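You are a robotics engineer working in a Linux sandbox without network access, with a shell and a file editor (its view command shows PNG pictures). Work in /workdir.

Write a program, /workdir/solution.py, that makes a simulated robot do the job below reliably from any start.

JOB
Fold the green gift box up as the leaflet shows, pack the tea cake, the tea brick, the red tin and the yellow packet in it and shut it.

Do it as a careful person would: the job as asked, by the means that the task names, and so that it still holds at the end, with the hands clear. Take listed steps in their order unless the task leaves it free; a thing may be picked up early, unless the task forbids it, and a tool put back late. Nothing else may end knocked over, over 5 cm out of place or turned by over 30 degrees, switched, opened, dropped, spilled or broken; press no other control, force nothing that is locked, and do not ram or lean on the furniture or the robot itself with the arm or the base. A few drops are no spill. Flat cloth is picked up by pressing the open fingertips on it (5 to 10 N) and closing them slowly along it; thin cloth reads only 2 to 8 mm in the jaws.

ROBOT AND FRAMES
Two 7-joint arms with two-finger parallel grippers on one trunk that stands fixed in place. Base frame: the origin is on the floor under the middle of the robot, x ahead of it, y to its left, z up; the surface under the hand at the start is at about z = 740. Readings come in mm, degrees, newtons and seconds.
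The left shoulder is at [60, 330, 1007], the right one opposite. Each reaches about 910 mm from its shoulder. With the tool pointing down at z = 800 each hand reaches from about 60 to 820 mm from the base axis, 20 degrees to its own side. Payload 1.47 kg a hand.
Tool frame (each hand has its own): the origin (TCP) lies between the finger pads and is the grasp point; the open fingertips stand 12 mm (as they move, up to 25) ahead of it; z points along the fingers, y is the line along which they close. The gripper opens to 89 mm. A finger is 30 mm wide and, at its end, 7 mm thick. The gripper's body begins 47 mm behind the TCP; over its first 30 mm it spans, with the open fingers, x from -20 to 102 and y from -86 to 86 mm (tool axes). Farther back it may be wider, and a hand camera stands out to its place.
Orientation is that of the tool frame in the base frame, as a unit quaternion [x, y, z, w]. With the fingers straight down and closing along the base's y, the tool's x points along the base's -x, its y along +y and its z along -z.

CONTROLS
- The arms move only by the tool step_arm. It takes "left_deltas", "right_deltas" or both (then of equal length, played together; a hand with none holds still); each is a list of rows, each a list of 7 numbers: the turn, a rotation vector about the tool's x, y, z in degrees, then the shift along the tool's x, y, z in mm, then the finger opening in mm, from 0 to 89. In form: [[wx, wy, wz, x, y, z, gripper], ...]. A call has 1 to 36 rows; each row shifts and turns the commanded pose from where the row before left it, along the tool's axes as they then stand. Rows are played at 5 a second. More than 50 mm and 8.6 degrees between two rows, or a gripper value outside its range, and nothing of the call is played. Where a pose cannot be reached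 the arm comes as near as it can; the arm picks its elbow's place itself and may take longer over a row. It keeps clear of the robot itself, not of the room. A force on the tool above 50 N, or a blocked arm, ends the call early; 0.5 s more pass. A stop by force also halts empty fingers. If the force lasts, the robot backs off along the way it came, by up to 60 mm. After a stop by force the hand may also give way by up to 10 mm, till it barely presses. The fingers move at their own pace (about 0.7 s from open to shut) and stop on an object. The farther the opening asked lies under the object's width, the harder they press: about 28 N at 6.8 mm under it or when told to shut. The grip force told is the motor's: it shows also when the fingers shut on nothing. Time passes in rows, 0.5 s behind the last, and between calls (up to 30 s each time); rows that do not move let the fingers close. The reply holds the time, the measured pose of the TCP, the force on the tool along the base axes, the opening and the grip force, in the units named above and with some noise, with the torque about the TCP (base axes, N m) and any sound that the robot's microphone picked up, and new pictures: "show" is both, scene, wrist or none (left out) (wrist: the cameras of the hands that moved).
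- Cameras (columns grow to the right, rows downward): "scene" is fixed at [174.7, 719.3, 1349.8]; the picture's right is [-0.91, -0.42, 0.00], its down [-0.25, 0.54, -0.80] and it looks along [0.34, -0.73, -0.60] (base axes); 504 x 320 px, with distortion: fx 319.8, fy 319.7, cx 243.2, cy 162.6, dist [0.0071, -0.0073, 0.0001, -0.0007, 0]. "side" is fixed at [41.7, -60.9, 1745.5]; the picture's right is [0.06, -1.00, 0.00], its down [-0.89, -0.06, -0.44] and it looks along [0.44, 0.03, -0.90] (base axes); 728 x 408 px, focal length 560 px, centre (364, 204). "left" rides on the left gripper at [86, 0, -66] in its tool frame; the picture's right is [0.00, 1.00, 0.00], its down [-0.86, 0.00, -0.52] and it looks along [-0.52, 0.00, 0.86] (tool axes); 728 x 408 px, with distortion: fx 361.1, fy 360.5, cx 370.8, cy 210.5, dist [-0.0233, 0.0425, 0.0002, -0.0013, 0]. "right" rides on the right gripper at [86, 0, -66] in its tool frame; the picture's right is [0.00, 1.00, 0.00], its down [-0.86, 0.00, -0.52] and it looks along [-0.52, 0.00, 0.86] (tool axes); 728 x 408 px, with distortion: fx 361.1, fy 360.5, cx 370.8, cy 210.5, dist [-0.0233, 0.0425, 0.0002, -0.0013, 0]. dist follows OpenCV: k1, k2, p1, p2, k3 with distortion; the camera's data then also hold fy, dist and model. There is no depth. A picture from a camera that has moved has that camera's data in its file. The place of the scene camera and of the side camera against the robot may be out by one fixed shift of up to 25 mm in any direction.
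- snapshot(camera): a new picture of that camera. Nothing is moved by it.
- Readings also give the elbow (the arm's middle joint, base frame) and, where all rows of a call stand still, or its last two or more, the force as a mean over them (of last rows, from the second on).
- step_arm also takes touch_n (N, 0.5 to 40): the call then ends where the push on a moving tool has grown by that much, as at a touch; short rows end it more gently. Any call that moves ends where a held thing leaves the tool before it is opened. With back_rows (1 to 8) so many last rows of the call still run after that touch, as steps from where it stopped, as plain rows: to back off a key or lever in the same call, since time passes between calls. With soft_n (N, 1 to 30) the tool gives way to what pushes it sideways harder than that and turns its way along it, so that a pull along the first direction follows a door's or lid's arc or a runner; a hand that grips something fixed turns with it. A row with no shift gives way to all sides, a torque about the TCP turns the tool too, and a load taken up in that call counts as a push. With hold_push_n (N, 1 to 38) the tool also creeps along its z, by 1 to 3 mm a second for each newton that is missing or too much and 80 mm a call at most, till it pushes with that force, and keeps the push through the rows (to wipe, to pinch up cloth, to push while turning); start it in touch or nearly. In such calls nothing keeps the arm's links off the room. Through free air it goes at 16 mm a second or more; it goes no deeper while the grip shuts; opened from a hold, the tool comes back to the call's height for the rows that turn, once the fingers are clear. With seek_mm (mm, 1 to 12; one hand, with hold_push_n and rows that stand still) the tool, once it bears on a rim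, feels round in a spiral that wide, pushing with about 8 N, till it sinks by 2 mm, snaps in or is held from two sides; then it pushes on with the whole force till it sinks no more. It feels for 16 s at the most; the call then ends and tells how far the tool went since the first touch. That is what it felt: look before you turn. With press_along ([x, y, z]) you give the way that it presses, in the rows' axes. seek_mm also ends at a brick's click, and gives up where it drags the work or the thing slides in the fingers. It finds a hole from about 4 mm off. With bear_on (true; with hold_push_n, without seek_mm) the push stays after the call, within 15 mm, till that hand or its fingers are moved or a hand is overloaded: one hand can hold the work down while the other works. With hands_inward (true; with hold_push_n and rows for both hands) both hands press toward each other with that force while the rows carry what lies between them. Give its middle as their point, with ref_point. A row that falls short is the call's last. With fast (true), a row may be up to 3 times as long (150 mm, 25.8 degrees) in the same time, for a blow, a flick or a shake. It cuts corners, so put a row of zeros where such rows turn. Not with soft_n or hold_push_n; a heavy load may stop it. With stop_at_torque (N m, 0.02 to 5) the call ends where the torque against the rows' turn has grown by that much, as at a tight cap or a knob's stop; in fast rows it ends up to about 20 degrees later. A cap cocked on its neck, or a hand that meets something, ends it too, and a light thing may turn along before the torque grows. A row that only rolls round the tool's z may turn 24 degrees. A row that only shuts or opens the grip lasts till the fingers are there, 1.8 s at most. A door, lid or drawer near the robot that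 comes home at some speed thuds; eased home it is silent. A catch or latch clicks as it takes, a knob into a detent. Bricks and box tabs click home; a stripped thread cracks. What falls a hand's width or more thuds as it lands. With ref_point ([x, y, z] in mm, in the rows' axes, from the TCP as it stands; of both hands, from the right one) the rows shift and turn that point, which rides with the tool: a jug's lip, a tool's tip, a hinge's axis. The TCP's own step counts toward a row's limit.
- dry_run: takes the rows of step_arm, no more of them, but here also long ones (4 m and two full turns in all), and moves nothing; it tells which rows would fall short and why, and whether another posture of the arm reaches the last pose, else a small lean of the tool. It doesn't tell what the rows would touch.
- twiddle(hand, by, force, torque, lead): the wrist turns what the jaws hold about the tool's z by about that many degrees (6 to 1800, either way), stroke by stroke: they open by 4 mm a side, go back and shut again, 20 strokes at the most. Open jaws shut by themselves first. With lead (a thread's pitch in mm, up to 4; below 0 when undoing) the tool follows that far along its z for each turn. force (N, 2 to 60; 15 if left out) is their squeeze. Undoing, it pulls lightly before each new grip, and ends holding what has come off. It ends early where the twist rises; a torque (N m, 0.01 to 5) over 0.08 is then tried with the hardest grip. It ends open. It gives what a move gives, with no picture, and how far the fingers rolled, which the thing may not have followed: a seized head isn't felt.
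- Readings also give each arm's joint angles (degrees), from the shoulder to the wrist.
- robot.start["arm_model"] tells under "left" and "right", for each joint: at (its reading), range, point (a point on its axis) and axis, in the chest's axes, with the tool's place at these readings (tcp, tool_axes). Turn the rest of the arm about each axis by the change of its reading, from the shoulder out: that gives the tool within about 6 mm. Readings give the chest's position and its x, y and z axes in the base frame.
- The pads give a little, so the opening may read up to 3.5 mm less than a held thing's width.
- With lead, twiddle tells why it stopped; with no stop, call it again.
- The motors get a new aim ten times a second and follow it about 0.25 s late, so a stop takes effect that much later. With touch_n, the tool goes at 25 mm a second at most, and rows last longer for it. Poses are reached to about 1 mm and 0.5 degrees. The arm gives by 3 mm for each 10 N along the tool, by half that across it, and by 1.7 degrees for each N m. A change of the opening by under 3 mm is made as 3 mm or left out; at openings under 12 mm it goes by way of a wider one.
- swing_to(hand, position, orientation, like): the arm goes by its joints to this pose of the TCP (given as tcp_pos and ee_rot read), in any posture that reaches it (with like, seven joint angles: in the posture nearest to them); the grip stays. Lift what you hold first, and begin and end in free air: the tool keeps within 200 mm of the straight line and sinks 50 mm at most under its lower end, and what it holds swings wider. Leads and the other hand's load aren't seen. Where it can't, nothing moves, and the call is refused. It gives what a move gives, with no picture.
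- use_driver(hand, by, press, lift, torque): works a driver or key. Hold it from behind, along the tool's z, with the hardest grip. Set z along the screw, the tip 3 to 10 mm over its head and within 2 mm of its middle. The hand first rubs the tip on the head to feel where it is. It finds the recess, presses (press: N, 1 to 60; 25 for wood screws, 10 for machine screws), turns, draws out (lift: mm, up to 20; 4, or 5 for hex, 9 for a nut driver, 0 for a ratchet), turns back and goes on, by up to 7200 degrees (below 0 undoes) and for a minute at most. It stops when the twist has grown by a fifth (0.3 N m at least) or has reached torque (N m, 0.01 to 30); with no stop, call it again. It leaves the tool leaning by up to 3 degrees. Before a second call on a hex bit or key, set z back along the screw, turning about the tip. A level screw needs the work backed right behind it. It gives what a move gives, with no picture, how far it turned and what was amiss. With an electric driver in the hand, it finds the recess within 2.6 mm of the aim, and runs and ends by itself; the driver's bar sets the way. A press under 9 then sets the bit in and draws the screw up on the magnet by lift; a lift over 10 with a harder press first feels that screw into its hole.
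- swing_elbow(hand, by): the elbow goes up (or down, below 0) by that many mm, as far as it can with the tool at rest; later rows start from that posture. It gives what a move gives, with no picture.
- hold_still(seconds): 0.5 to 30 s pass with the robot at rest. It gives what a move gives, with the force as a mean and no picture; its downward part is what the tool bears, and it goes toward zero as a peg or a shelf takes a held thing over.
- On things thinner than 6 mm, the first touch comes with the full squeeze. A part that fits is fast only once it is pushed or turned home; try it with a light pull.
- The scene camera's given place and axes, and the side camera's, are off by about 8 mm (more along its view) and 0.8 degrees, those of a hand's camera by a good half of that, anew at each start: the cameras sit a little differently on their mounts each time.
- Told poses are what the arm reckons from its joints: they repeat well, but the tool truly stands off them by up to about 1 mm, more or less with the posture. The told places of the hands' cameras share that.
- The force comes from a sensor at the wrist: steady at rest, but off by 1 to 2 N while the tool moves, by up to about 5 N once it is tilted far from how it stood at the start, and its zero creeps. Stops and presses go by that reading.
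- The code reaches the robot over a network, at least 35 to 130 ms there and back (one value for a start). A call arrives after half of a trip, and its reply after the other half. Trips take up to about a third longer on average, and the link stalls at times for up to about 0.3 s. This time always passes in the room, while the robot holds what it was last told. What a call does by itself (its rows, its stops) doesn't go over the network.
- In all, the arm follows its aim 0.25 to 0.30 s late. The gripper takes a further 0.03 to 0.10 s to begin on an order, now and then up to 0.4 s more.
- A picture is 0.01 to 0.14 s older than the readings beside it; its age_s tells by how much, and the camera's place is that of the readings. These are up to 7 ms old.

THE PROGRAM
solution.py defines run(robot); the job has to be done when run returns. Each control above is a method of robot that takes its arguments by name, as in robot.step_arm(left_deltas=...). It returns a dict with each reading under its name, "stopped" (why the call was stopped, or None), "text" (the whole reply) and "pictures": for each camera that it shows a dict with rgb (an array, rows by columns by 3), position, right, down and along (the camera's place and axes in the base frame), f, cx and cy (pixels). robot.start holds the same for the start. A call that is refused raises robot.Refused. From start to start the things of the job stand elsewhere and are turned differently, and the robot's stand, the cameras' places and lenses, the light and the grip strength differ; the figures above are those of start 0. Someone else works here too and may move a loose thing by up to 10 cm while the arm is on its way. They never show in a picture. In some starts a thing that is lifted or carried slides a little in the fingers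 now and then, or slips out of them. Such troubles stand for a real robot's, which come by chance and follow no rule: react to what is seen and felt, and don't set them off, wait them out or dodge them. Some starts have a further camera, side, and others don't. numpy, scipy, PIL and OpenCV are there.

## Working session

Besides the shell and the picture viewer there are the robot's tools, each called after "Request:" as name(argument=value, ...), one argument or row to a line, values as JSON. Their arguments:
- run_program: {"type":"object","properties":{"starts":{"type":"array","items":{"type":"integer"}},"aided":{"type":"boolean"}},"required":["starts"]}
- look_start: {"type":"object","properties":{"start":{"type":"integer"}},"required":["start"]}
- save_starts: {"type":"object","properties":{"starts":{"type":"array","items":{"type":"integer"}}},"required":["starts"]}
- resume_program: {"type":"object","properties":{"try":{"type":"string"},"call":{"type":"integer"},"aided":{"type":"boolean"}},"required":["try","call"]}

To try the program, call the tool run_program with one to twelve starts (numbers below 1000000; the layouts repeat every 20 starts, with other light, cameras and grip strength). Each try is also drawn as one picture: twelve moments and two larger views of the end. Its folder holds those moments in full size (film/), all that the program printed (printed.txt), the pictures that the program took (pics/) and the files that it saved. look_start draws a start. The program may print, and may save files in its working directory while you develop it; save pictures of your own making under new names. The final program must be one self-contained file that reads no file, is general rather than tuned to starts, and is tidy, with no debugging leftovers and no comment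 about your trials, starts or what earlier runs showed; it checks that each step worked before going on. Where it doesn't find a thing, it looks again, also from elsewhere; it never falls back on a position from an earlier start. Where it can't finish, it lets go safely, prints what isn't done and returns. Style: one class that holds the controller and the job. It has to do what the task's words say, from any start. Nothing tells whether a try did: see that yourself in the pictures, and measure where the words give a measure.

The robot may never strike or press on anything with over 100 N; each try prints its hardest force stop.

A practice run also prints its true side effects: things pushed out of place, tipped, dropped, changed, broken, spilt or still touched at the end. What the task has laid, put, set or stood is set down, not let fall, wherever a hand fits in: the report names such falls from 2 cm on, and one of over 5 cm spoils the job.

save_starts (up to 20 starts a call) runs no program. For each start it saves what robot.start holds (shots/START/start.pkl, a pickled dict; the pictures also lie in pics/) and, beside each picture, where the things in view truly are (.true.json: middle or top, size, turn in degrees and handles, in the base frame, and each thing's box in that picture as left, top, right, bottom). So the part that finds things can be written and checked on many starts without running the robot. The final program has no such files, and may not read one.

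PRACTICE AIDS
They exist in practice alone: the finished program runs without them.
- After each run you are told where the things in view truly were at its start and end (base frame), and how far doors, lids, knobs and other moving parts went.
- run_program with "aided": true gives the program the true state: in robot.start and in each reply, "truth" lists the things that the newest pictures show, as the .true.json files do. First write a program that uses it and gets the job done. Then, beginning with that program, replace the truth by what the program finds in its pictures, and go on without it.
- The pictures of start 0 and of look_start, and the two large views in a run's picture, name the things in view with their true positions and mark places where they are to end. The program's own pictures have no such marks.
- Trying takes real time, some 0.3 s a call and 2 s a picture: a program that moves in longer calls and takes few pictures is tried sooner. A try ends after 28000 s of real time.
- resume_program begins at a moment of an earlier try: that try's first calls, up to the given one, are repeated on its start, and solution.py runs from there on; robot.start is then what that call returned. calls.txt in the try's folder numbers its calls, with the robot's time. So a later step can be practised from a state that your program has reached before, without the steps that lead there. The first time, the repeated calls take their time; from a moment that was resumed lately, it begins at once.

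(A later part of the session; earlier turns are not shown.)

View /workdir/w/a.png

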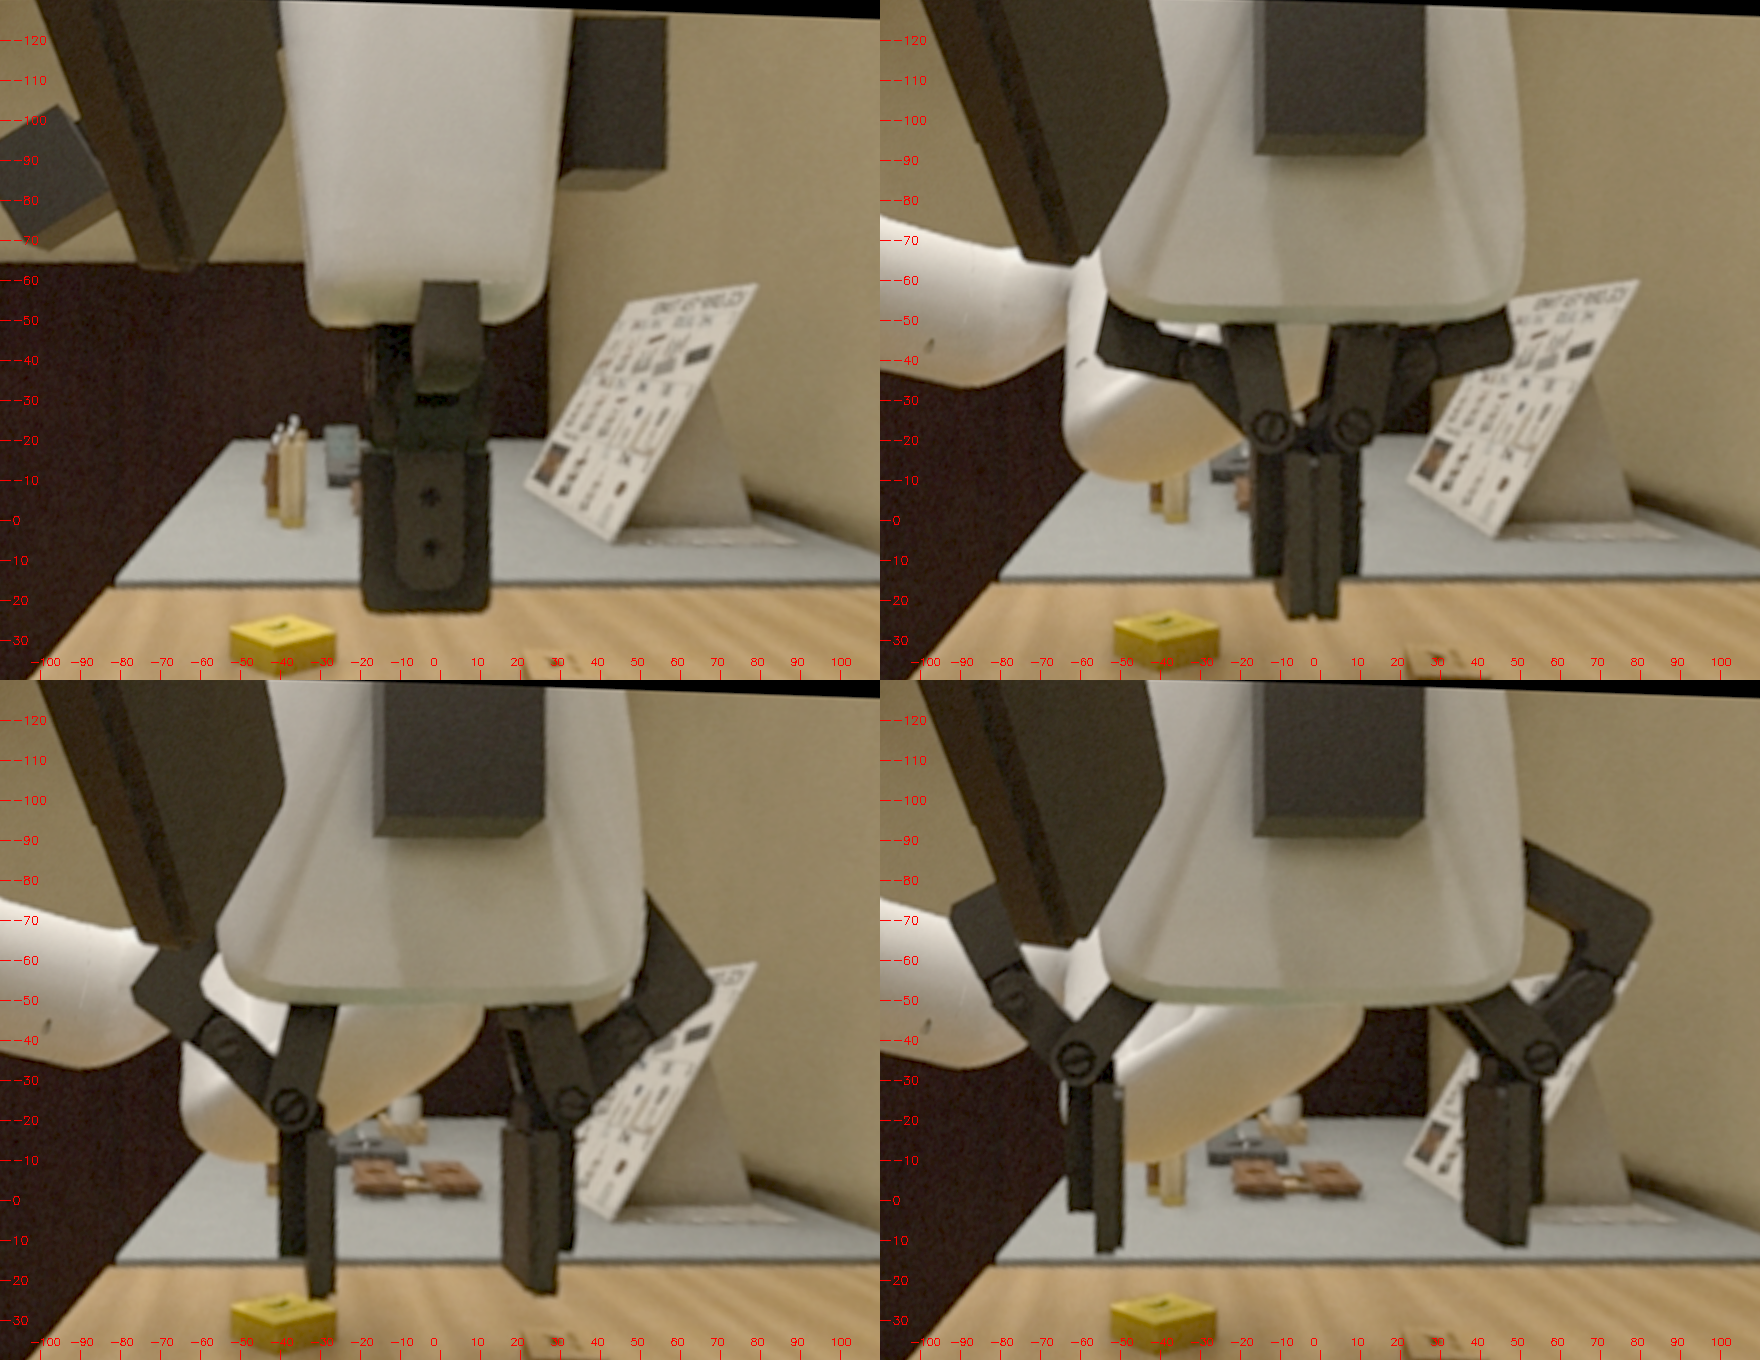

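```bash
cd /workdir; cat > w/lib1.py <<'E'
import numpy as np, cv2, pickle, json, time
from scipy.spatial.transform import Rotation as Rot
np.set_printoptions(precision=1,suppress=True,linewidth=200)
def unit(v):
    v=np.asarray(v,float); return v/np.linalg.norm(v)
def frame(z,x):
    z=unit(z); x=np.asarray(x,float); x=unit(x-z*(x@z)); return np.c_[x,np.cross(z,x),z]
def rot(axis,deg): return Rot.from_rotvec(unit(axis)*np.radians(deg)).as_matrix()
def sind(a): return np.sin(np.radians(a))
def cosd(a): return np.cos(np.radians(a))
CAMP=np.array([86,0,-66.]); CAMR=np.c_[[0,1,0],[-.856,0,-.517],[-.517,0,.856]]
def tipz(g): return float(np.interp(g,[0,15,30,50,70,89],[24.2,24.8,24.6,22.6,18.6,12.2]))
X,Y,Z=np.eye(3)
SH={'front wall':'FW','wall top':'WT','inner wall':'IW','right front ear':'RFE','left front ear':'LFE','right back ear':'RBE','left back ear':'LBE','right side':'RS','left side':'LS','back wall':'BW','lid':'LID','lid flap':'FLAP','right lid wing':'RW','left lid wing':'LW'}
class B:
    """poses are of the fingertip, in the box frame (z=0 table)"""
    def __init__(s,robot,box=None):
        s.r=robot; s.last=robot.start; s.cmd={}; s.g={}; s.ang={}; s.verbose=True
        for h in('left','right'):
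            s.cmd[h]=s.meas(h); s.g[h]=float(np.clip(s.last[h+'_gripper_width'],0,89))
            if s.g[h]<4: s.g[h]=0
        if box: s.setbox(*box)
        else: s.truth(robot.start,True)
    def setbox(s,x,y,yaw): s.o=np.array([x,y,740.]); s.Rb=rot(Z,yaw)
    def truth(s,o,setbox=False):
        a={}
        for t in o.get('truth',[]):
            n=t['name'].replace('green gift box ','')
            if n in SH: a[SH[n]]=t['now']
            if n=='green gift box':
                a['box']=(*t['centre'],t['yaw'],t['tilt'])
                if setbox: s.setbox(*t['centre'][:2],t['yaw'])
        s.ang.update(a); return a
    def see(s,msg='',cams=('side',),setbox=False):
        a={}
        for c in cams: a.update(s.truth(s.r.snapshot(camera=c),setbox))
        print('SEE',msg,' '.join(f'{k}={v}' for k,v in sorted(a.items()) if v!=0))
        return a
    def meas(s,h):
        return np.array(s.last[h+'_tcp_pos'],float),Rot.from_quat(s.last[h+'_ee_rot']).as_matrix()
    def tip(s,h,cmd=False):
        p,R=s.cmd[h] if cmd else s.meas(h)
        return s.Rb.T@(p+R[:,2]*tipz(s.g[h])-s.o), s.Rb.T@R
    def force(s,h): return s.Rb.T@np.array(s.last[h+'_ft_force'])
    def rows(s,h,way,v,w):
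        p,R=s.cmd[h]; out=[]; ends=[]
        for q,Q,g in way:
            Q=s.Rb@Q; q=s.o+s.Rb@np.asarray(q,float)-Q[:,2]*tipz(g)
            rv=Rot.from_matrix(R.T@Q).as_rotvec()
            n=max(1,int(np.ceil(max(np.linalg.norm(q-p)/v,np.degrees(np.linalg.norm(rv))/w))))
            d=(q-p)/n
            for i in range(n):
                out.append([*np.degrees(rv/n),*(R.T@d),g]); R=R@Rot.from_rotvec(rv/n).as_matrix(); p=p+d; ends.append((p,R))
        return out,ends
    def path(s,v=45,w=8,left=None,right=None,**k):
        W={h:way for h,way in(('left',left),('right',right)) if way}
        P={h:s.rows(h,way,v,w) for h,way in W.items()}
        n=max(len(r[0]) for r in P.values())
        for h,(r,e) in P.items():
            while len(r)<n: r.append([0]*6+[r[-1][6]]); e.append(e[-1])
        for i in range(0,n,36):
            s.last=s.r.step_arm(**{h+'_deltas':P[h][0][i:i+36] for h in P},**k)
            if s.last['stopped']: break
        for h in P:
            s.g[h]=P[h][0][-1][6]; s.cmd[h]=P[h][1][-1]; m=s.meas(h)
            re=np.degrees(Rot.from_matrix(m[1].T@s.cmd[h][1]).magnitude()); pe=np.linalg.norm(m[0]-s.cmd[h][0])
            if s.verbose or s.last['stopped'] or pe>3 or re>2: print(h[0],np.array(W[h][-1][0],float),'at',s.tip(h)[0],'re %.1f'%re,'F',s.force(h),'g',s.last[h+'_gripper_width'],(s.last['stopped'] or '')[:90],s.last.get('sound',''))
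            if s.last['stopped'] or pe>5 or 'hold_push_n' in k: s.cmd[h]=m
        return s.last
    def go(s,h,p=None,R=None,g=None,v=45,w=8,**k):
        p0,R0=s.tip(h,True)
        return s.path(v,w,**{h:[(p0 if p is None else p,R0 if R is None else R,s.g[h] if g is None else g)]},**k)
    def still(s,h,n=3,**k):
        s.last=s.r.step_arm(**{h+'_deltas':[[0]*6+[s.g[h]]]*n},**k)
        if 'hold_push_n' in k: s.cmd[h]=s.meas(h)
        if s.verbose: print(h[0],'still',s.tip(h)[0],'F',s.force(h),s.last['stopped'])
        return s.last
E
cat > w/e3.py <<'E'
def run(robot):
    b=B(robot)
    D=frame(-Z,X)
    RL=frame([0,.45,-1],X)
    b.path(left=[([-30,-45,60],RL,0)],right=[([150,50,60],D,0)])
    b.go('left',[-30,-45,9]); b.still('left',8,hold_push_n=15,bear_on=True)
    b.go('right',[154,50,5]); b.go('right',[154,50,-3],v=1,touch_n=2)
    z0=b.tip('right')[0][2]
    b.go('right',[154,50,z0+.6]); b.go('right',[140,50,z0+.6],v=1,touch_n=4)
    b.still('right')
    x0=b.tip('right')[0][0]
    r=x0-15-86.5-.5
    for a0,a1 in((0,10),(10,20),(20,40),(40,60)):
        b.path(right=[([86.5+15+r*cosd(a),50,z0+.6+r*sind(a)],D,0) for a in np.linspace(a0,a1,5)[1:]])
        b.still('right'); b.see(a1)
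    b.go('right',[170,50,60]); b.see('rel')
    robot.hold_still(seconds=10); b.see('10s')
    print(b.last['text'])
E
cat w/lib1.py w/e3.py > solution.py
```

```text
(no output)
```

Request:
run_program(
  starts=[0],
  aided=true,
)

```text
start 0: the program ran to its end; ended at 38 s after 24 calls; force stops 0; side effects: gift box is still touched; picture: runs/004_start0/film.png
truly, at the start (base frame, mm): green gift box middle [443.0, 84.0, 741.0], turned -177.0 degrees; tea cake middle [552.0, 333.0, 750.0], turned -88.0 degrees; green gift box inside top [444.0, 83.0, 743.0], turned -177.0 degrees; tea brick middle [517.0, -395.0, 749.0], turned 95.0 degrees; red tin middle [378.0, 382.0, 750.0], turned 154.0 degrees; yellow packet middle [354.0, -461.0, 750.0], turned 141.0 degrees; green gift box front wall middle [438.0, 189.0, 741.0], turned to -0.0 degrees (shut 90.0, open 0.0); green gift box wall top middle [437.0, 216.0, 741.0], turned to -0.0 degrees (shut 90.0, open 0.0); green gift box inner wall middle [436.0, 243.0, 741.0], turned to 0.0 degrees (shut 90.0, open 0.0); green gift box right front ear middle [328.0, 186.0, 741.0], turned to -0.0 degrees (shut 90.0, open 0.0); green gift box lid middle [453.0, -121.0, 741.0], turned to 0.0 degrees (shut 90.0, open 0.0); green gift box lid flap middle [458.0, -216.0, 741.0], turned to 0.0 degrees (shut 90.0, open 0.0); green gift box left front ear middle [548.0, 197.0, 741.0], turned to -0.0 degrees (shut 90.0, open 0.0); green gift box right lid wing middle [354.0, -129.0, 741.0], turned to 0.0 degrees (shut 90.0, open 0.0); green gift box right side middle [333.0, 79.0, 741.0], turned to 0.0 degrees (shut 90.0, open 0.0); green gift box left lid wing middle [554.0, -119.0, 741.0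], turned to 0.0 degrees (shut 90.0, open 0.0)
truly, at the end (base frame, mm): green gift box middle [445.0, 82.0, 741.0], turned -177.0 degrees; tea cake middle [552.0, 333.0, 750.0], turned -88.0 degrees; green gift box inside top [445.0, 80.0, 743.0], turned -177.0 degrees; tea brick middle [517.0, -395.0, 749.0], turned 95.0 degrees; red tin middle [378.0, 382.0, 750.0], turned 154.0 degrees; green gift box front wall middle [440.0, 187.0, 741.0], turned to 0.0 degrees (shut 90.0, open 0.0); green gift box wall top middle [439.0, 214.0, 742.0], turned to -0.0 degrees (shut 90.0, open 0.0); green gift box left side middle [555.0, 87.0, 742.0], turned to 0.0 degrees (shut 90.0, open 0.0); green gift box left front ear middle [550.0, 194.0, 742.0], turned to 0.0 degrees (shut 90.0, open 0.0); green gift box inner wall middle [438.0, 240.0, 742.0], turned to -0.0 degrees (shut 90.0, open 0.0); green gift box right side middle [335.0, 76.0, 742.0], turned to 0.6 degrees (shut 90.0, open 0.0); green gift box right back ear middle [341.0, -28.0, 742.0], turned to 0.0 degrees (shut 90.0, open 0.0); green gift box right front ear middle [330.0, 184.0, 742.0], turned to 0.0 degrees (shut 90.0, open 0.0); green gift box back wall middle [450.0, -24.0, 741.0], turned to 0.0 degrees (shut 90.0, open 0.0); green gift box left back ear middle [560.0, -18.0, 742.0], turned to 0.0 degrees (shut 90.0, open 0.0); green gift box right lid wing middle [356.0, -131.0, 742.0], turned to 0.0 degrees (shut 90.0, open 0.0)
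truly, parts that move: green gift box front wall turns from 90 (shut) to 0 (open) degrees: -0 at the start, -0 to -0 on the way, 0 at the end; green gift box wall top turns from 90 (shut) to 0 (open) degrees: -0 at the start, -0 to -0 on the way, -0 at the end; green gift box inner wall turns from 90 (shut) to 0 (open) degrees: 0 at the start, 0 to 0 on the way, -0 at the end; green gift box right front ear turns from 90 (shut) to 0 (open) degrees: -0 at the start, -0 to -0 on the way, 0 at the end; green gift box lid turns from 90 (shut) to 0 (open) degrees: 0 at the start, 0 to 0 on the way, 0 at the end; green gift box lid flap turns from 90 (shut) to 0 (open) degrees: 0 at the start, 0 to 0 on the way, 0 at the end; green gift box left front ear turns from 90 (shut) to 0 (open) degrees: -0 at the start, -0 to -0 on the way, 0 at the end; green gift box right lid wing turns from 90 (shut) to 0 (open) degrees: 0 at the start, 0 to 0 on the way, 0 at the end
 [-29.6 -45.4  59.8] re 0.3 F [0.5 0.3 0.2] g 0.0  
r [150.  50.  60.] at [150.5  50.8  59.7] re 0.4 F [ 0.1 -0.2 -0.6] g 0.0  
l [-30. -45.   9.] at [-29.8 -45.3   9. ] re 0.3 F [0.1 0.2 0.2] g 0.0  
l still [-30.9 -41.2   3.6] F [ 3.1 -4.1 14.9] None
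r [154.  50.   5.] at [154.   51.    5.1] re 0.3 F [ 0.2 -0.3 -0.5] g 0.0  
r [154.  50.  -3.] at [154.2  50.4  -0.1] re 0.3 F [-0.1 -0.3  0.1] g 0.0 stopped in row 7 (right hand): the force on the tool changed by as much as was asked; the  
r [154.   50.    0.5] at [154.2  50.4   0. ] re 0.0 F [-0.  -0.3 -0.1] g 0.0  
r [140.   50.    0.5] at [147.2  49.8   0.4] re 0.2 F [-0.2 -0.1 -0.4] g 0.0 stopped in row 12 (right hand): the force on the tool changed by as much as was asked; the 
r still [147.3  49.9   0.4] F [-0.2 -0.2 -0.3] None
r [146.1  50.    8.4] at [146.   49.5   8.8] re 0.2 F [-0.2 -0.5 -0.2] g 0.0  
r still [145.9  49.6   8.6] F [-0.2 -0.6 -0.1] None
SEE 10 RS=0.6 box=(445.0, 82.0, 741.0, -177.0, 0)
r [144.  50.  16.] at [144.   49.9  16.5] re 0.2 F [0.1 0.2 0. ] g 0.0  
r still [144.1  49.9  16.3] F [ 0.1  0.1 -0.2] None
SEE 20 RS=0.6 box=(445.0, 82.0, 741.0, -177.0, 0)
r [136.2  50.   29.6] at [135.8  49.9  30.1] re 0.2 F [-0.3 -0.4 -0.2] g 0.0  
r still [136.1  50.1  29.8] F [-0.2 -0.1 -0.3] None
SEE 40 RS=0.6 box=(445.0, 82.0, 741.0, -177.0, 0)
r [124.1  50.   39.7] at [123.9  50.1  39.8] re 0.1 F [-0.  -0.2 -0.5] g 0.0  
r still [124.   50.1  39.6] F [-0.1 -0.2 -0.4] None
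SEE 60 RS=0.6 box=(445.0, 82.0, 741.0, -177.0, 0)
r [170.  50.  60.] at [169.6  50.4  59.7] re 0.3 F [-0.1 -0.3 -0.2] g 0.0  
SEE rel RS=0.6 box=(445.0, 82.0, 741.0, -177.0, 0)
SEE 10s RS=0.6 box=(445.0, 82.0, 741.0, -177.0, 0)
time_s: 27.1
left_tcp_pos: [472.0, 135.8, 766.0]
left_ee_rot: [-0.023, 0.977, -0.21, 0.008]
left_ft_force: [-1.5, 3.2, 14.3]
left_still pressing with: 15
left_torque: [0.06, 0.06, 0.04]
left_gripper_width: 0.0
left_finger_force: 22.6
left_joint angles: [125.3, -47.9, -114.4, 136.4, -48.7, 24.8, -131.3]
left_elbow: [233.0, 492.0, 1186.9]
right_tcp_pos: [276.2, 24.8, 823.9]
right_ee_rot: [-0.027, 1.0, -0.001, 0.002]
right_ft_force: [0.1, 0.3, -0.2]
right_torque: [-0.04, 0.02, -0.01]
right_gripper_width: 0.0
right_finger_force: 22.9
right_joint angles: [100.2, 4.7, -41.3, 139.1, 4.9, 37.4, -128.0]
right_elbow: [83.0, -261.0, 1295.9]
right joints allow a turn about the tool's z of: [340.0, -40.0]
chest position: [-0.3, 0.0, 1007.0]
chest axes: [[1.0, 0.0, 0.0003], [0.0, 1.0, 0.0], [-0.0003, 0.0, 1.0]]
```

```bash
cd /workdir; head -40 $(ls -d runs/* | tail -1)/printed.txt
```

```text
l [-30. -45.  60.] at [-29.6 -45.4  59.8] re 0.3 F [0.5 0.3 0.2] g 0.0  
r [150.  50.  60.] at [150.5  50.8  59.7] re 0.4 F [ 0.1 -0.2 -0.6] g 0.0  
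l [-30. -45.   9.] at [-29.8 -45.3   9. ] re 0.3 F [0.1 0.2 0.2] g 0.0  
l still [-30.9 -41.2   3.6] F [ 3.1 -4.1 14.9] None
r [154.  50.   5.] at [154.   51.    5.1] re 0.3 F [ 0.2 -0.3 -0.5] g 0.0  
r [154.  50.  -3.] at [154.2  50.4  -0.1] re 0.3 F [-0.1 -0.3  0.1] g 0.0 stopped in row 7 (right hand): the force on the tool changed by as much as was asked; the  
r [154.   50.    0.5] at [154.2  50.4   0. ] re 0.0 F [-0.  -0.3 -0.1] g 0.0  
r [140.   50.    0.5] at [147.2  49.8   0.4] re 0.2 F [-0.2 -0.1 -0.4] g 0.0 stopped in row 12 (right hand): the force on the tool changed by as much as was asked; the 
r still [147.3  49.9   0.4] F [-0.2 -0.2 -0.3] None
r [146.1  50.    8.4] at [146.   49.5   8.8] re 0.2 F [-0.2 -0.5 -0.2] g 0.0  
r still [145.9  49.6   8.6] F [-0.2 -0.6 -0.1] None
SEE 10 RS=0.6 box=(445.0, 82.0, 741.0, -177.0, 0)
r [144.  50.  16.] at [144.   49.9  16.5] re 0.2 F [0.1 0.2 0. ] g 0.0  
r still [144.1  49.9  16.3] F [ 0.1  0.1 -0.2] None
SEE 20 RS=0.6 box=(445.0, 82.0, 741.0, -177.0, 0)
r [136.2  50.   29.6] at [135.8  49.9  30.1] re 0.2 F [-0.3 -0.4 -0.2] g 0.0  
r still [136.1  50.1  29.8] F [-0.2 -0.1 -0.3] None
SEE 40 RS=0.6 box=(445.0, 82.0, 741.0, -177.0, 0)
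r [124.1  50.   39.7] at [123.9  50.1  39.8] re 0.1 F [-0.  -0.2 -0.5] g 0.0  
r still [124.   50.1  39.6] F [-0.1 -0.2 -0.4] None
SEE 60 RS=0.6 box=(445.0, 82.0, 741.0, -177.0, 0)
r [170.  50.  60.] at [169.6  50.4  59.7] re 0.3 F [-0.1 -0.3 -0.2] g 0.0  
SEE rel RS=0.6 box=(445.0, 82.0, 741.0, -177.0, 0)
SEE 10s RS=0.6 box=(445.0, 82.0, 741.0, -177.0, 0)
time_s: 27.1
left_tcp_pos: [472.0, 135.8, 766.0]
left_ee_rot: [-0.023, 0.977, -0.21, 0.008]
left_ft_force: [-1.5, 3.2, 14.3]
left_still pressing with: 15
left_torque: [0.06, 0.06, 0.04]
left_gripper_width: 0.0
left_finger_force: 22.6
left_joint angles: [125.3, -47.9, -114.4, 136.4, -48.7, 24.8, -131.3]
left_elbow: [233.0, 492.0, 1186.9]
right_tcp_pos: [276.2, 24.8, 823.9]
right_ee_rot: [-0.027, 1.0, -0.001, 0.002]
right_ft_force: [0.1, 0.3, -0.2]
right_torque: [-0.04, 0.02, -0.01]
right_gripper_width: 0.0
right_finger_force: 22.9
```

```bash
cd /workdir; cat > w/e3.py <<'E'
def run(robot):
    b=B(robot)
    D=frame(-Z,X)
    RL=frame([0,.45,-1],X)
    b.path(left=[([-30,-45,60],RL,0)],right=[([150,50,60],D,0)])
    b.go('left',[-30,-45,9]); b.still('left',8,hold_push_n=20,bear_on=True,press_along=list(RL.T@-Z))
    b.go('right',[154,50,5]); b.go('right',[154,50,-3],v=1,touch_n=2)
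    z0=b.tip('right')[0][2]
    b.go('right',[154,50,z0+.6]); b.go('right',[140,50,z0+.6],v=1,touch_n=4)
    x0=b.tip('right')[0][0]
    for i in range(5):
        x0-=.5
        b.go('right',[x0,50,z0+.6]); b.still('right')
        if b.force('right')[0]>5: break
    r=x0-15-86.5
    for a0,a1 in((0,5),(5,10),(10,20),(20,40),(40,60)):
        b.path(right=[([86.5+15+r*cosd(a),50,z0+.6+r*sind(a)],D,0) for a in np.linspace(a0,a1,5)[1:]])
        b.still('right'); b.see(a1)
    b.go('right',[170,50,60]); b.see('rel')
    robot.hold_still(seconds=10); b.see('10s')
E
cat w/lib1.py w/e3.py > solution.py
```

```text
(no output)
```

Request:
run_program(
  starts=[0],
  aided=true,
)

```text
start 0: the program ran to its end; ended at 50 s after 36 calls; force stops 0; side effects: gift box is still touched; picture: runs/005_start0/film.png
truly, at the start (base frame, mm): green gift box middle [443.0, 84.0, 741.0], turned -177.0 degrees; tea cake middle [552.0, 333.0, 750.0], turned -88.0 degrees; green gift box inside top [444.0, 83.0, 743.0], turned -177.0 degrees; tea brick middle [517.0, -395.0, 749.0], turned 95.0 degrees; red tin middle [378.0, 382.0, 750.0], turned 154.0 degrees; yellow packet middle [354.0, -461.0, 750.0], turned 141.0 degrees; green gift box front wall middle [438.0, 189.0, 741.0], turned to -0.0 degrees (shut 90.0, open 0.0); green gift box wall top middle [437.0, 216.0, 741.0], turned to -0.0 degrees (shut 90.0, open 0.0); green gift box inner wall middle [436.0, 243.0, 741.0], turned to 0.0 degrees (shut 90.0, open 0.0); green gift box right front ear middle [328.0, 186.0, 741.0], turned to -0.0 degrees (shut 90.0, open 0.0); green gift box lid middle [453.0, -121.0, 741.0], turned to 0.0 degrees (shut 90.0, open 0.0); green gift box lid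 flap middle [458.0, -216.0, 741.0], turned to 0.0 degrees (shut 90.0, open 0.0); green gift box left front ear middle [548.0, 197.0, 741.0], turned to -0.0 degrees (shut 90.0, open 0.0); green gift box right lid wing middle [354.0, -129.0, 741.0], turned to 0.0 degrees (shut 90.0, open 0.0); green gift box right side middle [333.0, 79.0, 741.0], turned to 0.0 degrees (shut 90.0, open 0.0); green gift box left lid wing middle [554.0, -119.0, 741.0], turned to 0.0 degrees (shut 90.0, open 0.0)
truly, at the end (base frame, mm): green gift box middle [445.0, 83.0, 741.0], turned -177.0 degrees; tea cake middle [552.0, 333.0, 750.0], turned -88.0 degrees; green gift box inside top [446.0, 81.0, 743.0], turned -177.0 degrees; tea brick middle [517.0, -395.0, 749.0], turned 95.0 degrees; red tin middle [378.0, 382.0, 750.0], turned 154.0 degrees; green gift box front wall middle [440.0, 188.0, 741.0], turned to 0.0 degrees (shut 90.0, open 0.0); green gift box wall top middle [438.0, 215.0, 742.0], turned to -0.0 degrees (shut 90.0, open 0.0); green gift box left front ear middle [549.0, 196.0, 742.0], turned to 0.0 degrees (shut 90.0, open 0.0); green gift box left side middle [555.0, 89.0, 741.0], turned to 0.0 degrees (shut 90.0, open 0.0); green gift box inner wall middle [437.0, 242.0, 742.0], turned to -0.0 degrees (shut 90.0, open 0.0); green gift box right side middle [335.0, 77.0, 742.0], turned to 0.5 degrees (shut 90.0, open 0.0); green gift box right back ear middle [341.0, -27.0, 742.0], turned to 0.0 degrees (shut 90.0, open 0.0); green gift box right front ear middle [330.0, 184.0, 742.0], turned to 0.0 degrees (shut 90.0, open 0.0); green gift box back wall middle [451.0, -22.0, 741.0], turned to 0.0 degrees (shut 90.0, open 0.0); green gift box left back ear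 middle [561.0, -15.0, 742.0], turned to 0.0 degrees (shut 90.0, open 0.0); green gift box right lid wing middle [357.0, -130.0, 742.0], turned to -0.0 degrees (shut 90.0, open 0.0)
truly, parts that move: green gift box front wall turns from 90 (shut) to 0 (open) degrees: -0 at the start, -0 to -0 on the way, 0 at the end; green gift box wall top turns from 90 (shut) to 0 (open) degrees: -0 at the start, -0 to -0 on the way, -0 at the end; green gift box inner wall turns from 90 (shut) to 0 (open) degrees: 0 at the start, 0 to 0 on the way, -0 at the end; green gift box right front ear turns from 90 (shut) to 0 (open) degrees: -0 at the start, -0 to -0 on the way, 0 at the end; green gift box lid turns from 90 (shut) to 0 (open) degrees: 0 at the start, 0 to 0 on the way, 0 at the end; green gift box lid flap turns from 90 (shut) to 0 (open) degrees: 0 at the start, 0 to 0 on the way, 0 at the end; green gift box left front ear turns from 90 (shut) to 0 (open) degrees: -0 at the start, -0 to -0 on the way, 0 at the end; green gift box right lid wing turns from 90 (shut) to 0 (open) degrees: 0 at the start, 0 to 0 on the way, -0 at the end
l [-30. -45.  60.] at [-29.7 -45.5  59.8] re 0.1 F [0.3 0.4 0. ] g 0.0  
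r [150.  50.  60.] at [150.7  50.7  59.8] re 0.3 F [-0.2 -0.2  0.2] g 0.0  
l [-30. -45.   9.] at [-30.4 -45.4   8.9] re 0.2 F [0.2 0.4 0.2] g 0.0  
l still [-30.9 -45.    3.5] F [ 4.9 -5.2 20.1] None
r [154.  50.   5.] at [154.1  50.6   4.9] re 0.4 F [ 0.3 -0.5 -0.3] g 0.0  
r [154.  50.  -3.] at [154.6  50.1  -0.1] re 0.3 F [-0.  -0.2 -0.1] g 0.0 stopped in row 8 (right hand): the force on the tool changed by as much as was asked; the  
r [154.   50.    0.5] at [153.3  50.5   0.1] re 0.0 F [ 0.3 -0.5 -0.2] g 0.0  
r [140.   50.    0.5] at [148.1  50.2   0.8] re 0.2 F [-0.  -0.1 -0.5] g 0.0 stopped in row 11 (right hand): the force on the tool changed by as much as was asked; the 
r [147.6  50.    0.5] at [147.8  49.8  -0.1] re 0.5 F [2.2 0.2 0.6] g 0.0  
r still [147.8  49.8  -0.1] F [ 2.6 -0.   0.5] None
r [147.1  50.    0.5] at [147.5  50.1  -0.1] re 0.4 F [ 2.9 -0.6 -0.4] g 0.0  
r still [147.4  50.3  -0.1] F [ 2.7 -0.5 -0.4] None
r [146.6  50.    0.5] at [147.3  50.4  -0.1] re 0.4 F [ 2.8 -0.4 -0.4] g 0.0  
r still [147.3  50.4   0.2] F [ 2.9  0.2 -0.2] None
r [146.1  50.    0.5] at [147.3  50.3   0.2] re 0.3 F [4.7 1.2 0.8] g 0.0  
r still [147.3  50.3   0.2] F [4.6 1.3 0.9] None
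r [145.6  50.    0.5] at [147.2  50.3   0.2] re 0.3 F [4.5 1.3 0.9] g 0.0  
r still [147.2  50.4   0.2] F [4.5 1.3 0.9] None
r [145.4  50.    4.3] at [146.7  50.7   2.8] re 0.3 F [ 3.7  0.2 -1.8] g 0.0  
r still [146.5  50.9   2.8] F [ 3.6  0.3 -1.8] None
SEE 5 RS=3.3 box=(445.0, 83.0, 741.0, -177.0, 0)
r [144.9  50.    8.2] at [143.7  50.2   8.5] re 0.4 F [ 0.4 -0.5 -0.5] g 0.0  
r still [144.9  49.9   7.7] F [ 0.5 -0.1 -0.1] None
SEE 10 RS=0.5 box=(445.0, 83.0, 741.0, -177.0, 0)
r [142.9  50.   15.6] at [142.8  49.7  15.3] re 0.5 F [ 0.1 -0.3 -0.6] g 0.0  
r still [142.7  49.8  15.1] F [ 0.1 -0.3 -0.6] None
SEE 20 RS=0.5 box=(445.0, 83.0, 741.0, -177.0, 0)
r [135.3  50.   28.8] at [135.1  50.1  28.7] re 0.5 F [-0.1 -0.3 -0.5] g 0.0  
r still [135.3  50.1  28.8] F [-0.  -0.3 -0.4] None
SEE 40 RS=0.5 box=(445.0, 83.0, 741.0, -177.0, 0)
r [123.5  50.   38.7] at [123.8  50.   38.7] re 0.5 F [ 0.3 -0.3 -0.6] g 0.0  
r still [124.1  50.1  38.4] F [ 0.3 -0.3 -0.6] None
SEE 60 RS=0.5 box=(445.0, 83.0, 741.0, -177.0, 0)
r [170.  50.  60.] at [170.3  50.8  59.4] re 0.5 F [ 0.3 -0.5 -0.4] g 0.0  
SEE rel RS=0.5 box=(445.0, 83.0, 741.0, -177.0, 0)
SEE 10s RS=0.5 box=(445.0, 83.0, 741.0, -177.0, 0)
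```

```bash
cd /workdir; cat > w/e3.py <<'E'
def run(robot):
    b=B(robot)
    D=frame(-Z,X)
    RL=frame([0,.45,-1],X)
    b.path(left=[([30,-45,60],RL,0)],right=[([150,50,60],D,0)])
    b.go('left',[30,-45,9]); b.see('pre');b.still('left',8,hold_push_n=30,bear_on=True,press_along=list(RL.T@-Z)); b.see('held')
    for F in (8,12):
        b.go('right',[154,50,5]); b.go('right',[154,50,-3],v=1,touch_n=2)
        z0=b.tip('right')[0][2]
        b.go('right',[154,50,z0+.6]); b.go('right',[140,50,z0+.6],v=1,touch_n=2)
        k=dict(hold_push_n=F,press_along=list(D.T@-X))
        b.still('right',4,**k)
        for i in range(5):
            b.go('right',b.tip('right')[0]+[0,0,3],v=1,**k)
            print('  left F',b.force('left'))
            a=b.see(i)
            if a.get('RS',10)<1: break
        if a.get('RS',10)>1: break
        b.go('right',[170,50,40])
    b.go('right',[170,50,40]); b.see('rel')
E
cat w/lib1.py w/e3.py > solution.py
```

```text
(no output)
```

Request:
run_program(
  starts=[0],
  aided=true,
)

```text
start 0: the program ran to its end; ended at 37 s after 36 calls; force stops 0; side effects: gift box is still touched; picture: runs/006_start0/film.png
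truly, at the start (base frame, mm): green gift box middle [443.0, 84.0, 741.0], turned -177.0 degrees; tea cake middle [552.0, 333.0, 750.0], turned -88.0 degrees; green gift box inside top [444.0, 83.0, 743.0], turned -177.0 degrees; tea brick middle [517.0, -395.0, 749.0], turned 95.0 degrees; red tin middle [378.0, 382.0, 750.0], turned 154.0 degrees; yellow packet middle [354.0, -461.0, 750.0], turned 141.0 degrees; green gift box front wall middle [438.0, 189.0, 741.0], turned to -0.0 degrees (shut 90.0, open 0.0); green gift box wall top middle [437.0, 216.0, 741.0], turned to -0.0 degrees (shut 90.0, open 0.0); green gift box inner wall middle [436.0, 243.0, 741.0], turned to 0.0 degrees (shut 90.0, open 0.0); green gift box right front ear middle [328.0, 186.0, 741.0], turned to -0.0 degrees (shut 90.0, open 0.0); green gift box lid middle [453.0, -121.0, 741.0], turned to 0.0 degrees (shut 90.0, open 0.0); green gift box lid flap middle [458.0, -216.0, 741.0], turned to 0.0 degrees (shut 90.0, open 0.0); green gift box left front ear middle [548.0, 197.0, 741.0], turned to -0.0 degrees (shut 90.0, open 0.0); green gift box right lid wing middle [354.0, -129.0, 741.0], turned to 0.0 degrees (shut 90.0, open 0.0); green gift box right side middle [333.0, 79.0, 741.0], turned to 0.0 degrees (shut 90.0, open 0.0); green gift box left lid wing middle [554.0, -119.0, 741.0], turned to 0.0 degrees (shut 90.0, open 0.0)
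truly, at the end (base frame, mm): green gift box middle [455.0, 87.0, 741.0], turned -174.0 degrees; tea cake middle [552.0, 333.0, 750.0], turned -88.0 degrees; green gift box inside top [455.0, 85.0, 743.0], turned -174.0 degrees; tea brick middle [517.0, -395.0, 749.0], turned 95.0 degrees; red tin middle [378.0, 382.0, 750.0], turned 154.0 degrees; green gift box front wall middle [443.0, 191.0, 741.0], turned to 0.0 degrees (shut 90.0, open 0.0); green gift box wall top middle [440.0, 218.0, 742.0], turned to -0.0 degrees (shut 90.0, open 0.0); green gift box right front ear middle [334.0, 181.0, 741.0], turned to 0.0 degrees (shut 90.0, open 0.0); green gift box right side middle [345.0, 75.0, 741.0], turned to 0.0 degrees (shut 90.0, open 0.0); green gift box inner wall middle [437.0, 244.0, 742.0], turned to -0.0 degrees (shut 90.0, open 0.0); green gift box right back ear middle [357.0, -29.0, 742.0], turned to 0.0 degrees (shut 90.0, open 0.0); green gift box left front ear middle [552.0, 206.0, 742.0], turned to 0.0 degrees (shut 90.0, open 0.0); green gift box left side middle [564.0, 99.0, 742.0], turned to 0.0 degrees (shut 90.0, open 0.0); green gift box back wall middle [466.0, -18.0, 741.0], turned to 0.0 degrees (shut 90.0, open 0.0); green gift box right lid wing middle [378.0, -131.0, 742.0], turned to 0.0 degrees (shut 90.0, open 0.0); green gift box left back ear middle [576.0, -5.0, 742.0], turned to 0.0 degrees (shut 90.0, open 0.0)
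truly, parts that move: green gift box front wall turns from 90 (shut) to 0 (open) degrees: -0 at the start, -0 to -0 on the way, 0 at the end; green gift box wall top turns from 90 (shut) to 0 (open) degrees: -0 at the start, -0 to -0 on the way, -0 at the end; green gift box inner wall turns from 90 (shut) to 0 (open) degrees: 0 at the start, 0 to 0 on the way, -0 at the end; green gift box right front ear turns from 90 (shut) to 0 (open) degrees: -0 at the start, -0 to -0 on the way, 0 at the end; green gift box lid turns from 90 (shut) to 0 (open) degrees: 0 at the start, 0 to 0 on the way, 0 at the end; green gift box lid flap turns from 90 (shut) to 0 (open) degrees: 0 at the start, 0 to 0 on the way, 0 at the end; green gift box left front ear turns from 90 (shut) to 0 (open) degrees: -0 at the start, -0 to -0 on the way, 0 at the end; green gift box right lid wing turns from 90 (shut) to 0 (open) degrees: 0 at the start, 0 to 0 on the way, 0 at the end
in row 7 (right hand): the force on the tool changed by as much as was asked; the  
r [154.   50.    0.6] at [153.7  49.8   0. ] re 0.1 F [ 0.3 -0.1  0. ] g 0.0  
r [140.   50.    0.6] at [148.2  49.8   0.8] re 0.1 F [ 0.   0.2 -0.5] g 0.0 stopped in row 10 (right hand): the force on the tool changed by as much as was asked; the 
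r still [146.   50.8  -0.2] F [6.9 2.1 2.8] None
r [146.   50.8   2.8] at [144.3  51.5   1.7] re 0.1 F [ 5.5  0.7 -1.1] g 0.0  
  left F [ 6.2 -2.6 31.7]
SEE 0 RS=2.3 box=(447.0, 84.0, 741.0, -177.0, 0)
r [144.3  51.5   4.7] at [142.9  52.    4.4] re 0.2 F [ 5.8  1.5 -1.8] g 0.0  
  left F [ 4.2 -2.5 29.8]
SEE 1 RS=5.2 box=(448.0, 84.0, 741.0, -176.0, 0)
r [142.9  52.    7.4] at [141.8  52.4   7. ] re 0.1 F [ 7.8  2.2 -1.3] g 0.0  
  left F [ 3.2 -2.1 28.9]
SEE 2 RS=8.2 box=(449.0, 84.0, 741.0, -176.0, 0)
r [141.8  52.4  10. ] at [135.5  50.2  12.4] re 0.9 F [ 0.3  0.1 -0.1] g 0.0  
  left F [ 2.4 -1.5 28.4]
SEE 3 box=(449.0, 84.0, 741.0, -176.0, 0)
r [170.  50.  40.] at [170.3  49.9  39.6] re 0.2 F [-0.2 -0.1 -0.2] g 0.0  
r [154.  50.   5.] at [154.7  49.5   5. ] re 0.2 F [-0.4 -0.3 -0.2] g 0.0  
r [154.  50.  -3.] at [155.   50.   -0.2] re 0.1 F [ 0.1 -0.  -0.2] g 0.0 stopped in row 7 (right hand): the force on the tool changed by as much as was asked; the  
r [154.   50.    0.4] at [154.   50.5   0.1] re 0.0 F [-0.  -0.1 -0.5] g 0.0  
r [140.   50.    0.4] at [144.7  50.1   0.2] re 0.0 F [ 0.2 -0.2  0. ] g 0.0 stopped in row 13 (right hand): the force on the tool changed by as much as was asked; the 
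r still [140.1  51.    0.1] F [11.   2.2  3.4] None
r [140.1  51.    3.1] at [139.3  51.3   1.2] re 0.2 F [ 8.8  1.9 -1. ] g 0.0  
  left F [ 1.5 -1.9 30.3]
SEE 0 RS=1.6 box=(451.0, 85.0, 741.0, -175.0, 0)
r [139.3  51.3   4.2] at [137.4  51.9   3.5] re 0.2 F [10.1  2.5 -1.5] g 0.0  
  left F [ 0.2 -1.5 29.5]
SEE 1 RS=4.1 box=(452.0, 85.0, 741.0, -175.0, 0)
r [137.4  51.9   6.5] at [135.8  52.7   6.1] re 0.1 F [ 9.2  2.8 -2. ] g 0.0  
  left F [-0.6 -1.5 28.8]
SEE 2 RS=7.4 box=(453.0, 86.0, 741.0, -174.0, 0)
r [135.8  52.7   9.1] at [134.5  52.8   8.6] re 0.3 F [10.1  3.2 -2.2] g 0.0  
  left F [-1.3 -1.4 28.5]
SEE 3 RS=10.3 box=(454.0, 86.0, 741.0, -174.0, 0)
r [134.5  52.8  11.6] at [132.7  52.8  11.7] re 0.0 F [10.2  3.1 -1.4] g 0.0  
  left F [-2.3 -1.3 27.9]
SEE 4 RS=12.7 box=(455.0, 87.0, 741.0, -174.0, 0)
r [170.  50.  40.] at [163.9  48.   43.1] re 1.3 F [ 0.   0.1 -0.2] g 0.0  
SEE rel box=(455.0, 87.0, 741.0, -174.0, 0)
```

```bash
cd /workdir; cat > w/e3.py <<'E'
def run(robot):
    b=B(robot)
    D=frame(-Z,X)
    RL=frame([0.15,.3,-1],-Y)
    b.path(left=[([-55,0,60],RL,0)],right=[([160,0,60],D,0)])
    b.go('left',[-55,0,7]); b.still('left',6,hold_push_n=30,bear_on=True,press_along=list(RL.T@-Z)); b.see('held')
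    F=12
    b.go('right',[154,0,5]); b.go('right',[154,0,-3],v=1,touch_n=2)
    z0=b.tip('right')[0][2]
    b.go('right',[154,0,z0+.6]); b.go('right',[140,0,z0+.6],v=1,touch_n=2)
    k=dict(hold_push_n=F,press_along=list(D.T@-X))
    b.still('right',3,**k)
    p=b.tip('right')[0]; r=47.5
    b.path(right=[(p+[r*cosd(a)-r,0,r*sind(a)],D,0) for a in np.arange(4,41,4)],**k)
    b.see('up')
    b.go('right',b.tip('right')[0]+[30,0,0]); b.see('rel')
    robot.hold_still(seconds=10); b.see('10s')
E
cat w/lib1.py w/e3.py > solution.py
```

```text
(no output)
```

Request:
run_program(
  starts=[0],
  aided=true,
)

```text
start 0: the program ran to its end; ended at 30 s after 15 calls; force stops 0; side effects: none; picture: runs/007_start0/film.png
truly, at the start (base frame, mm): green gift box middle [443.0, 84.0, 741.0], turned -177.0 degrees; tea cake middle [552.0, 333.0, 750.0], turned -88.0 degrees; green gift box inside top [444.0, 83.0, 743.0], turned -177.0 degrees; tea brick middle [517.0, -395.0, 749.0], turned 95.0 degrees; red tin middle [378.0, 382.0, 750.0], turned 154.0 degrees; yellow packet middle [354.0, -461.0, 750.0], turned 141.0 degrees; green gift box front wall middle [438.0, 189.0, 741.0], turned to -0.0 degrees (shut 90.0, open 0.0); green gift box wall top middle [437.0, 216.0, 741.0], turned to -0.0 degrees (shut 90.0, open 0.0); green gift box inner wall middle [436.0, 243.0, 741.0], turned to 0.0 degrees (shut 90.0, open 0.0); green gift box right front ear middle [328.0, 186.0, 741.0], turned to -0.0 degrees (shut 90.0, open 0.0); green gift box lid middle [453.0, -121.0, 741.0], turned to 0.0 degrees (shut 90.0, open 0.0); green gift box lid flap middle [458.0, -216.0, 741.0], turned to 0.0 degrees (shut 90.0, open 0.0); green gift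 box left front ear middle [548.0, 197.0, 741.0], turned to -0.0 degrees (shut 90.0, open 0.0); green gift box right lid wing middle [354.0, -129.0, 741.0], turned to 0.0 degrees (shut 90.0, open 0.0); green gift box right side middle [333.0, 79.0, 741.0], turned to 0.0 degrees (shut 90.0, open 0.0); green gift box left lid wing middle [554.0, -119.0, 741.0], turned to 0.0 degrees (shut 90.0, open 0.0)
truly, at the end (base frame, mm): green gift box middle [470.0, 82.0, 742.0], turned 180.0 degrees; tea cake middle [552.0, 333.0, 750.0], turned -88.0 degrees; green gift box inside top [470.0, 81.0, 743.0], turned 180.0 degrees; tea brick middle [517.0, -395.0, 749.0], turned 95.0 degrees; red tin middle [378.0, 382.0, 750.0], turned 154.0 degrees; yellow packet middle [354.0, -461.0, 750.0], turned 141.0 degrees; green gift box right side middle [360.0, 83.0, 742.0], turned to -0.0 degrees (shut 90.0, open 0.0); green gift box front wall middle [470.0, 188.0, 742.0], turned to 0.0 degrees (shut 90.0, open 0.0); green gift box right back ear middle [360.0, -22.0, 742.0], turned to 0.0 degrees (shut 90.0, open 0.0); green gift box right front ear middle [360.0, 190.0, 742.0], turned to 0.0 degrees (shut 90.0, open 0.0); green gift box left side middle [580.0, 82.0, 742.0], turned to 0.0 degrees (shut 90.0, open 0.0); green gift box wall top middle [470.0, 215.0, 742.0], turned to -0.0 degrees (shut 90.0, open 0.0); green gift box left front ear middle [580.0, 190.0, 742.0], turned to 0.0 degrees (shut 90.0, open 0.0); green gift box back wall middle [470.0, -23.0, 742.0], turned to -0.0 degrees (shut 90.0, open 0.0); green gift box inner wall middle [470.0, 241.0, 742.0], turned to -0.0 degrees (shut 90.0, open 0.0); green gift box left back ear middle [580.0, -22.0, 742.0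], turned to 0.0 degrees (shut 90.0, open 0.0)
truly, parts that move: green gift box front wall turns from 90 (shut) to 0 (open) degrees: -0 at the start, -0 to -0 on the way, 0 at the end; green gift box wall top turns from 90 (shut) to 0 (open) degrees: -0 at the start, -0 to -0 on the way, -0 at the end; green gift box inner wall turns from 90 (shut) to 0 (open) degrees: 0 at the start, 0 to 0 on the way, -0 at the end; green gift box right front ear turns from 90 (shut) to 0 (open) degrees: -0 at the start, -0 to -0 on the way, 0 at the end; green gift box lid turns from 90 (shut) to 0 (open) degrees: 0 at the start, 0 to 0 on the way, 0 at the end; green gift box lid flap turns from 90 (shut) to 0 (open) degrees: 0 at the start, 0 to 0 on the way, 0 at the end; green gift box left front ear turns from 90 (shut) to 0 (open) degrees: -0 at the start, -0 to -0 on the way, 0 at the end; green gift box right lid wing turns from 90 (shut) to 0 (open) degrees: 0 at the start, 0 to 0 on the way, 0 at the end
l [-55.   0.  60.] at [-40.6 -22.6 105.8] re 18.8 F [0.2 0.3 0.2] g 0.0  
r [160.   0.  60.] at [160.   -0.4  60.1] re 0.0 F [ 0.   0.  -0.2] g 0.0  
l [-55.   0.   7.] at [-42.9 -15.7  83.8] re 0.5 F [0.1 0.1 0.2] g 0.0  
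l still [-41.6 -16.5  69.6] F [0.2 0.1 0.2] None
SEE held box=(443.0, 84.0, 741.0, -177.0, 0)
r [154.   0.   5.] at [154.1  -0.6   5.6] re 0.1 F [ 0.3 -0.4 -0.3] g 0.0  
r [154.   0.  -3.] at [154.2   0.4   0. ] re 0.1 F [-0.  -0.1  0.1] g 0.0 stopped in row 8 (right hand): the force on the tool changed by as much as was asked; the  
r [154.    0.    0.6] at [153.4  -0.8   1. ] re 0.1 F [ 0.1 -0.2 -0.3] g 0.0  
r [140.    0.    0.6] at [140.1   0.1   0.1] re 0.1 F [-0.  -0.5 -0.2] g 0.0  
r still [125.8  -0.1   0.1] F [ 0.3 -0.1 -0.5] None
r [114.7  -0.1  30.6] at [64.4 -0.9 30.9] re 0.0 F [ 0.1 -0.2  0. ] g 0.0  
SEE up box=(470.0, 82.0, 742.0, 180.0, 0)
r [94.4 -0.9 30.9] at [94.4  0.3 31.5] re 0.2 F [-0.6 -0.1 -0.4] g 0.0  
SEE rel box=(470.0, 82.0, 742.0, 180.0, 0)
SEE 10s box=(470.0, 82.0, 742.0, 180.0, 0)
```

```bash
cd /workdir; cat > w/e3.py <<'E'
def run(robot):
    b=B(robot)
    D=frame(-Z,X)
    RL=frame([0.15,.3,-1],-Y)
    rows,_=b.rows('left',[([-55,0,60],RL,0)],45,8)
    o=robot.dry_run(left_deltas=rows); print(o)
    o=b.go('left',[-55,0,60],RL,0); print(o['text'])
    RL=frame([0.15,.3,-1],X)
    b.go('left',[-55,0,60],RL,0)
    rows,_=b.rows('right',[([160,0,60],D,0),([60,0,60],D,0),([0,0,60],D,0)],20,8)
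    o=robot.dry_run(right_deltas=rows); print(o['text'])
    o=b.go('right',[160,0,60],D,0)
    o=b.go('right',[40,0,60],D,0,v=10); print(o['text'])
    robot.snapshot(camera='scene')
E
cat w/lib1.py w/e3.py > solution.py
```

```text
(no output)
```

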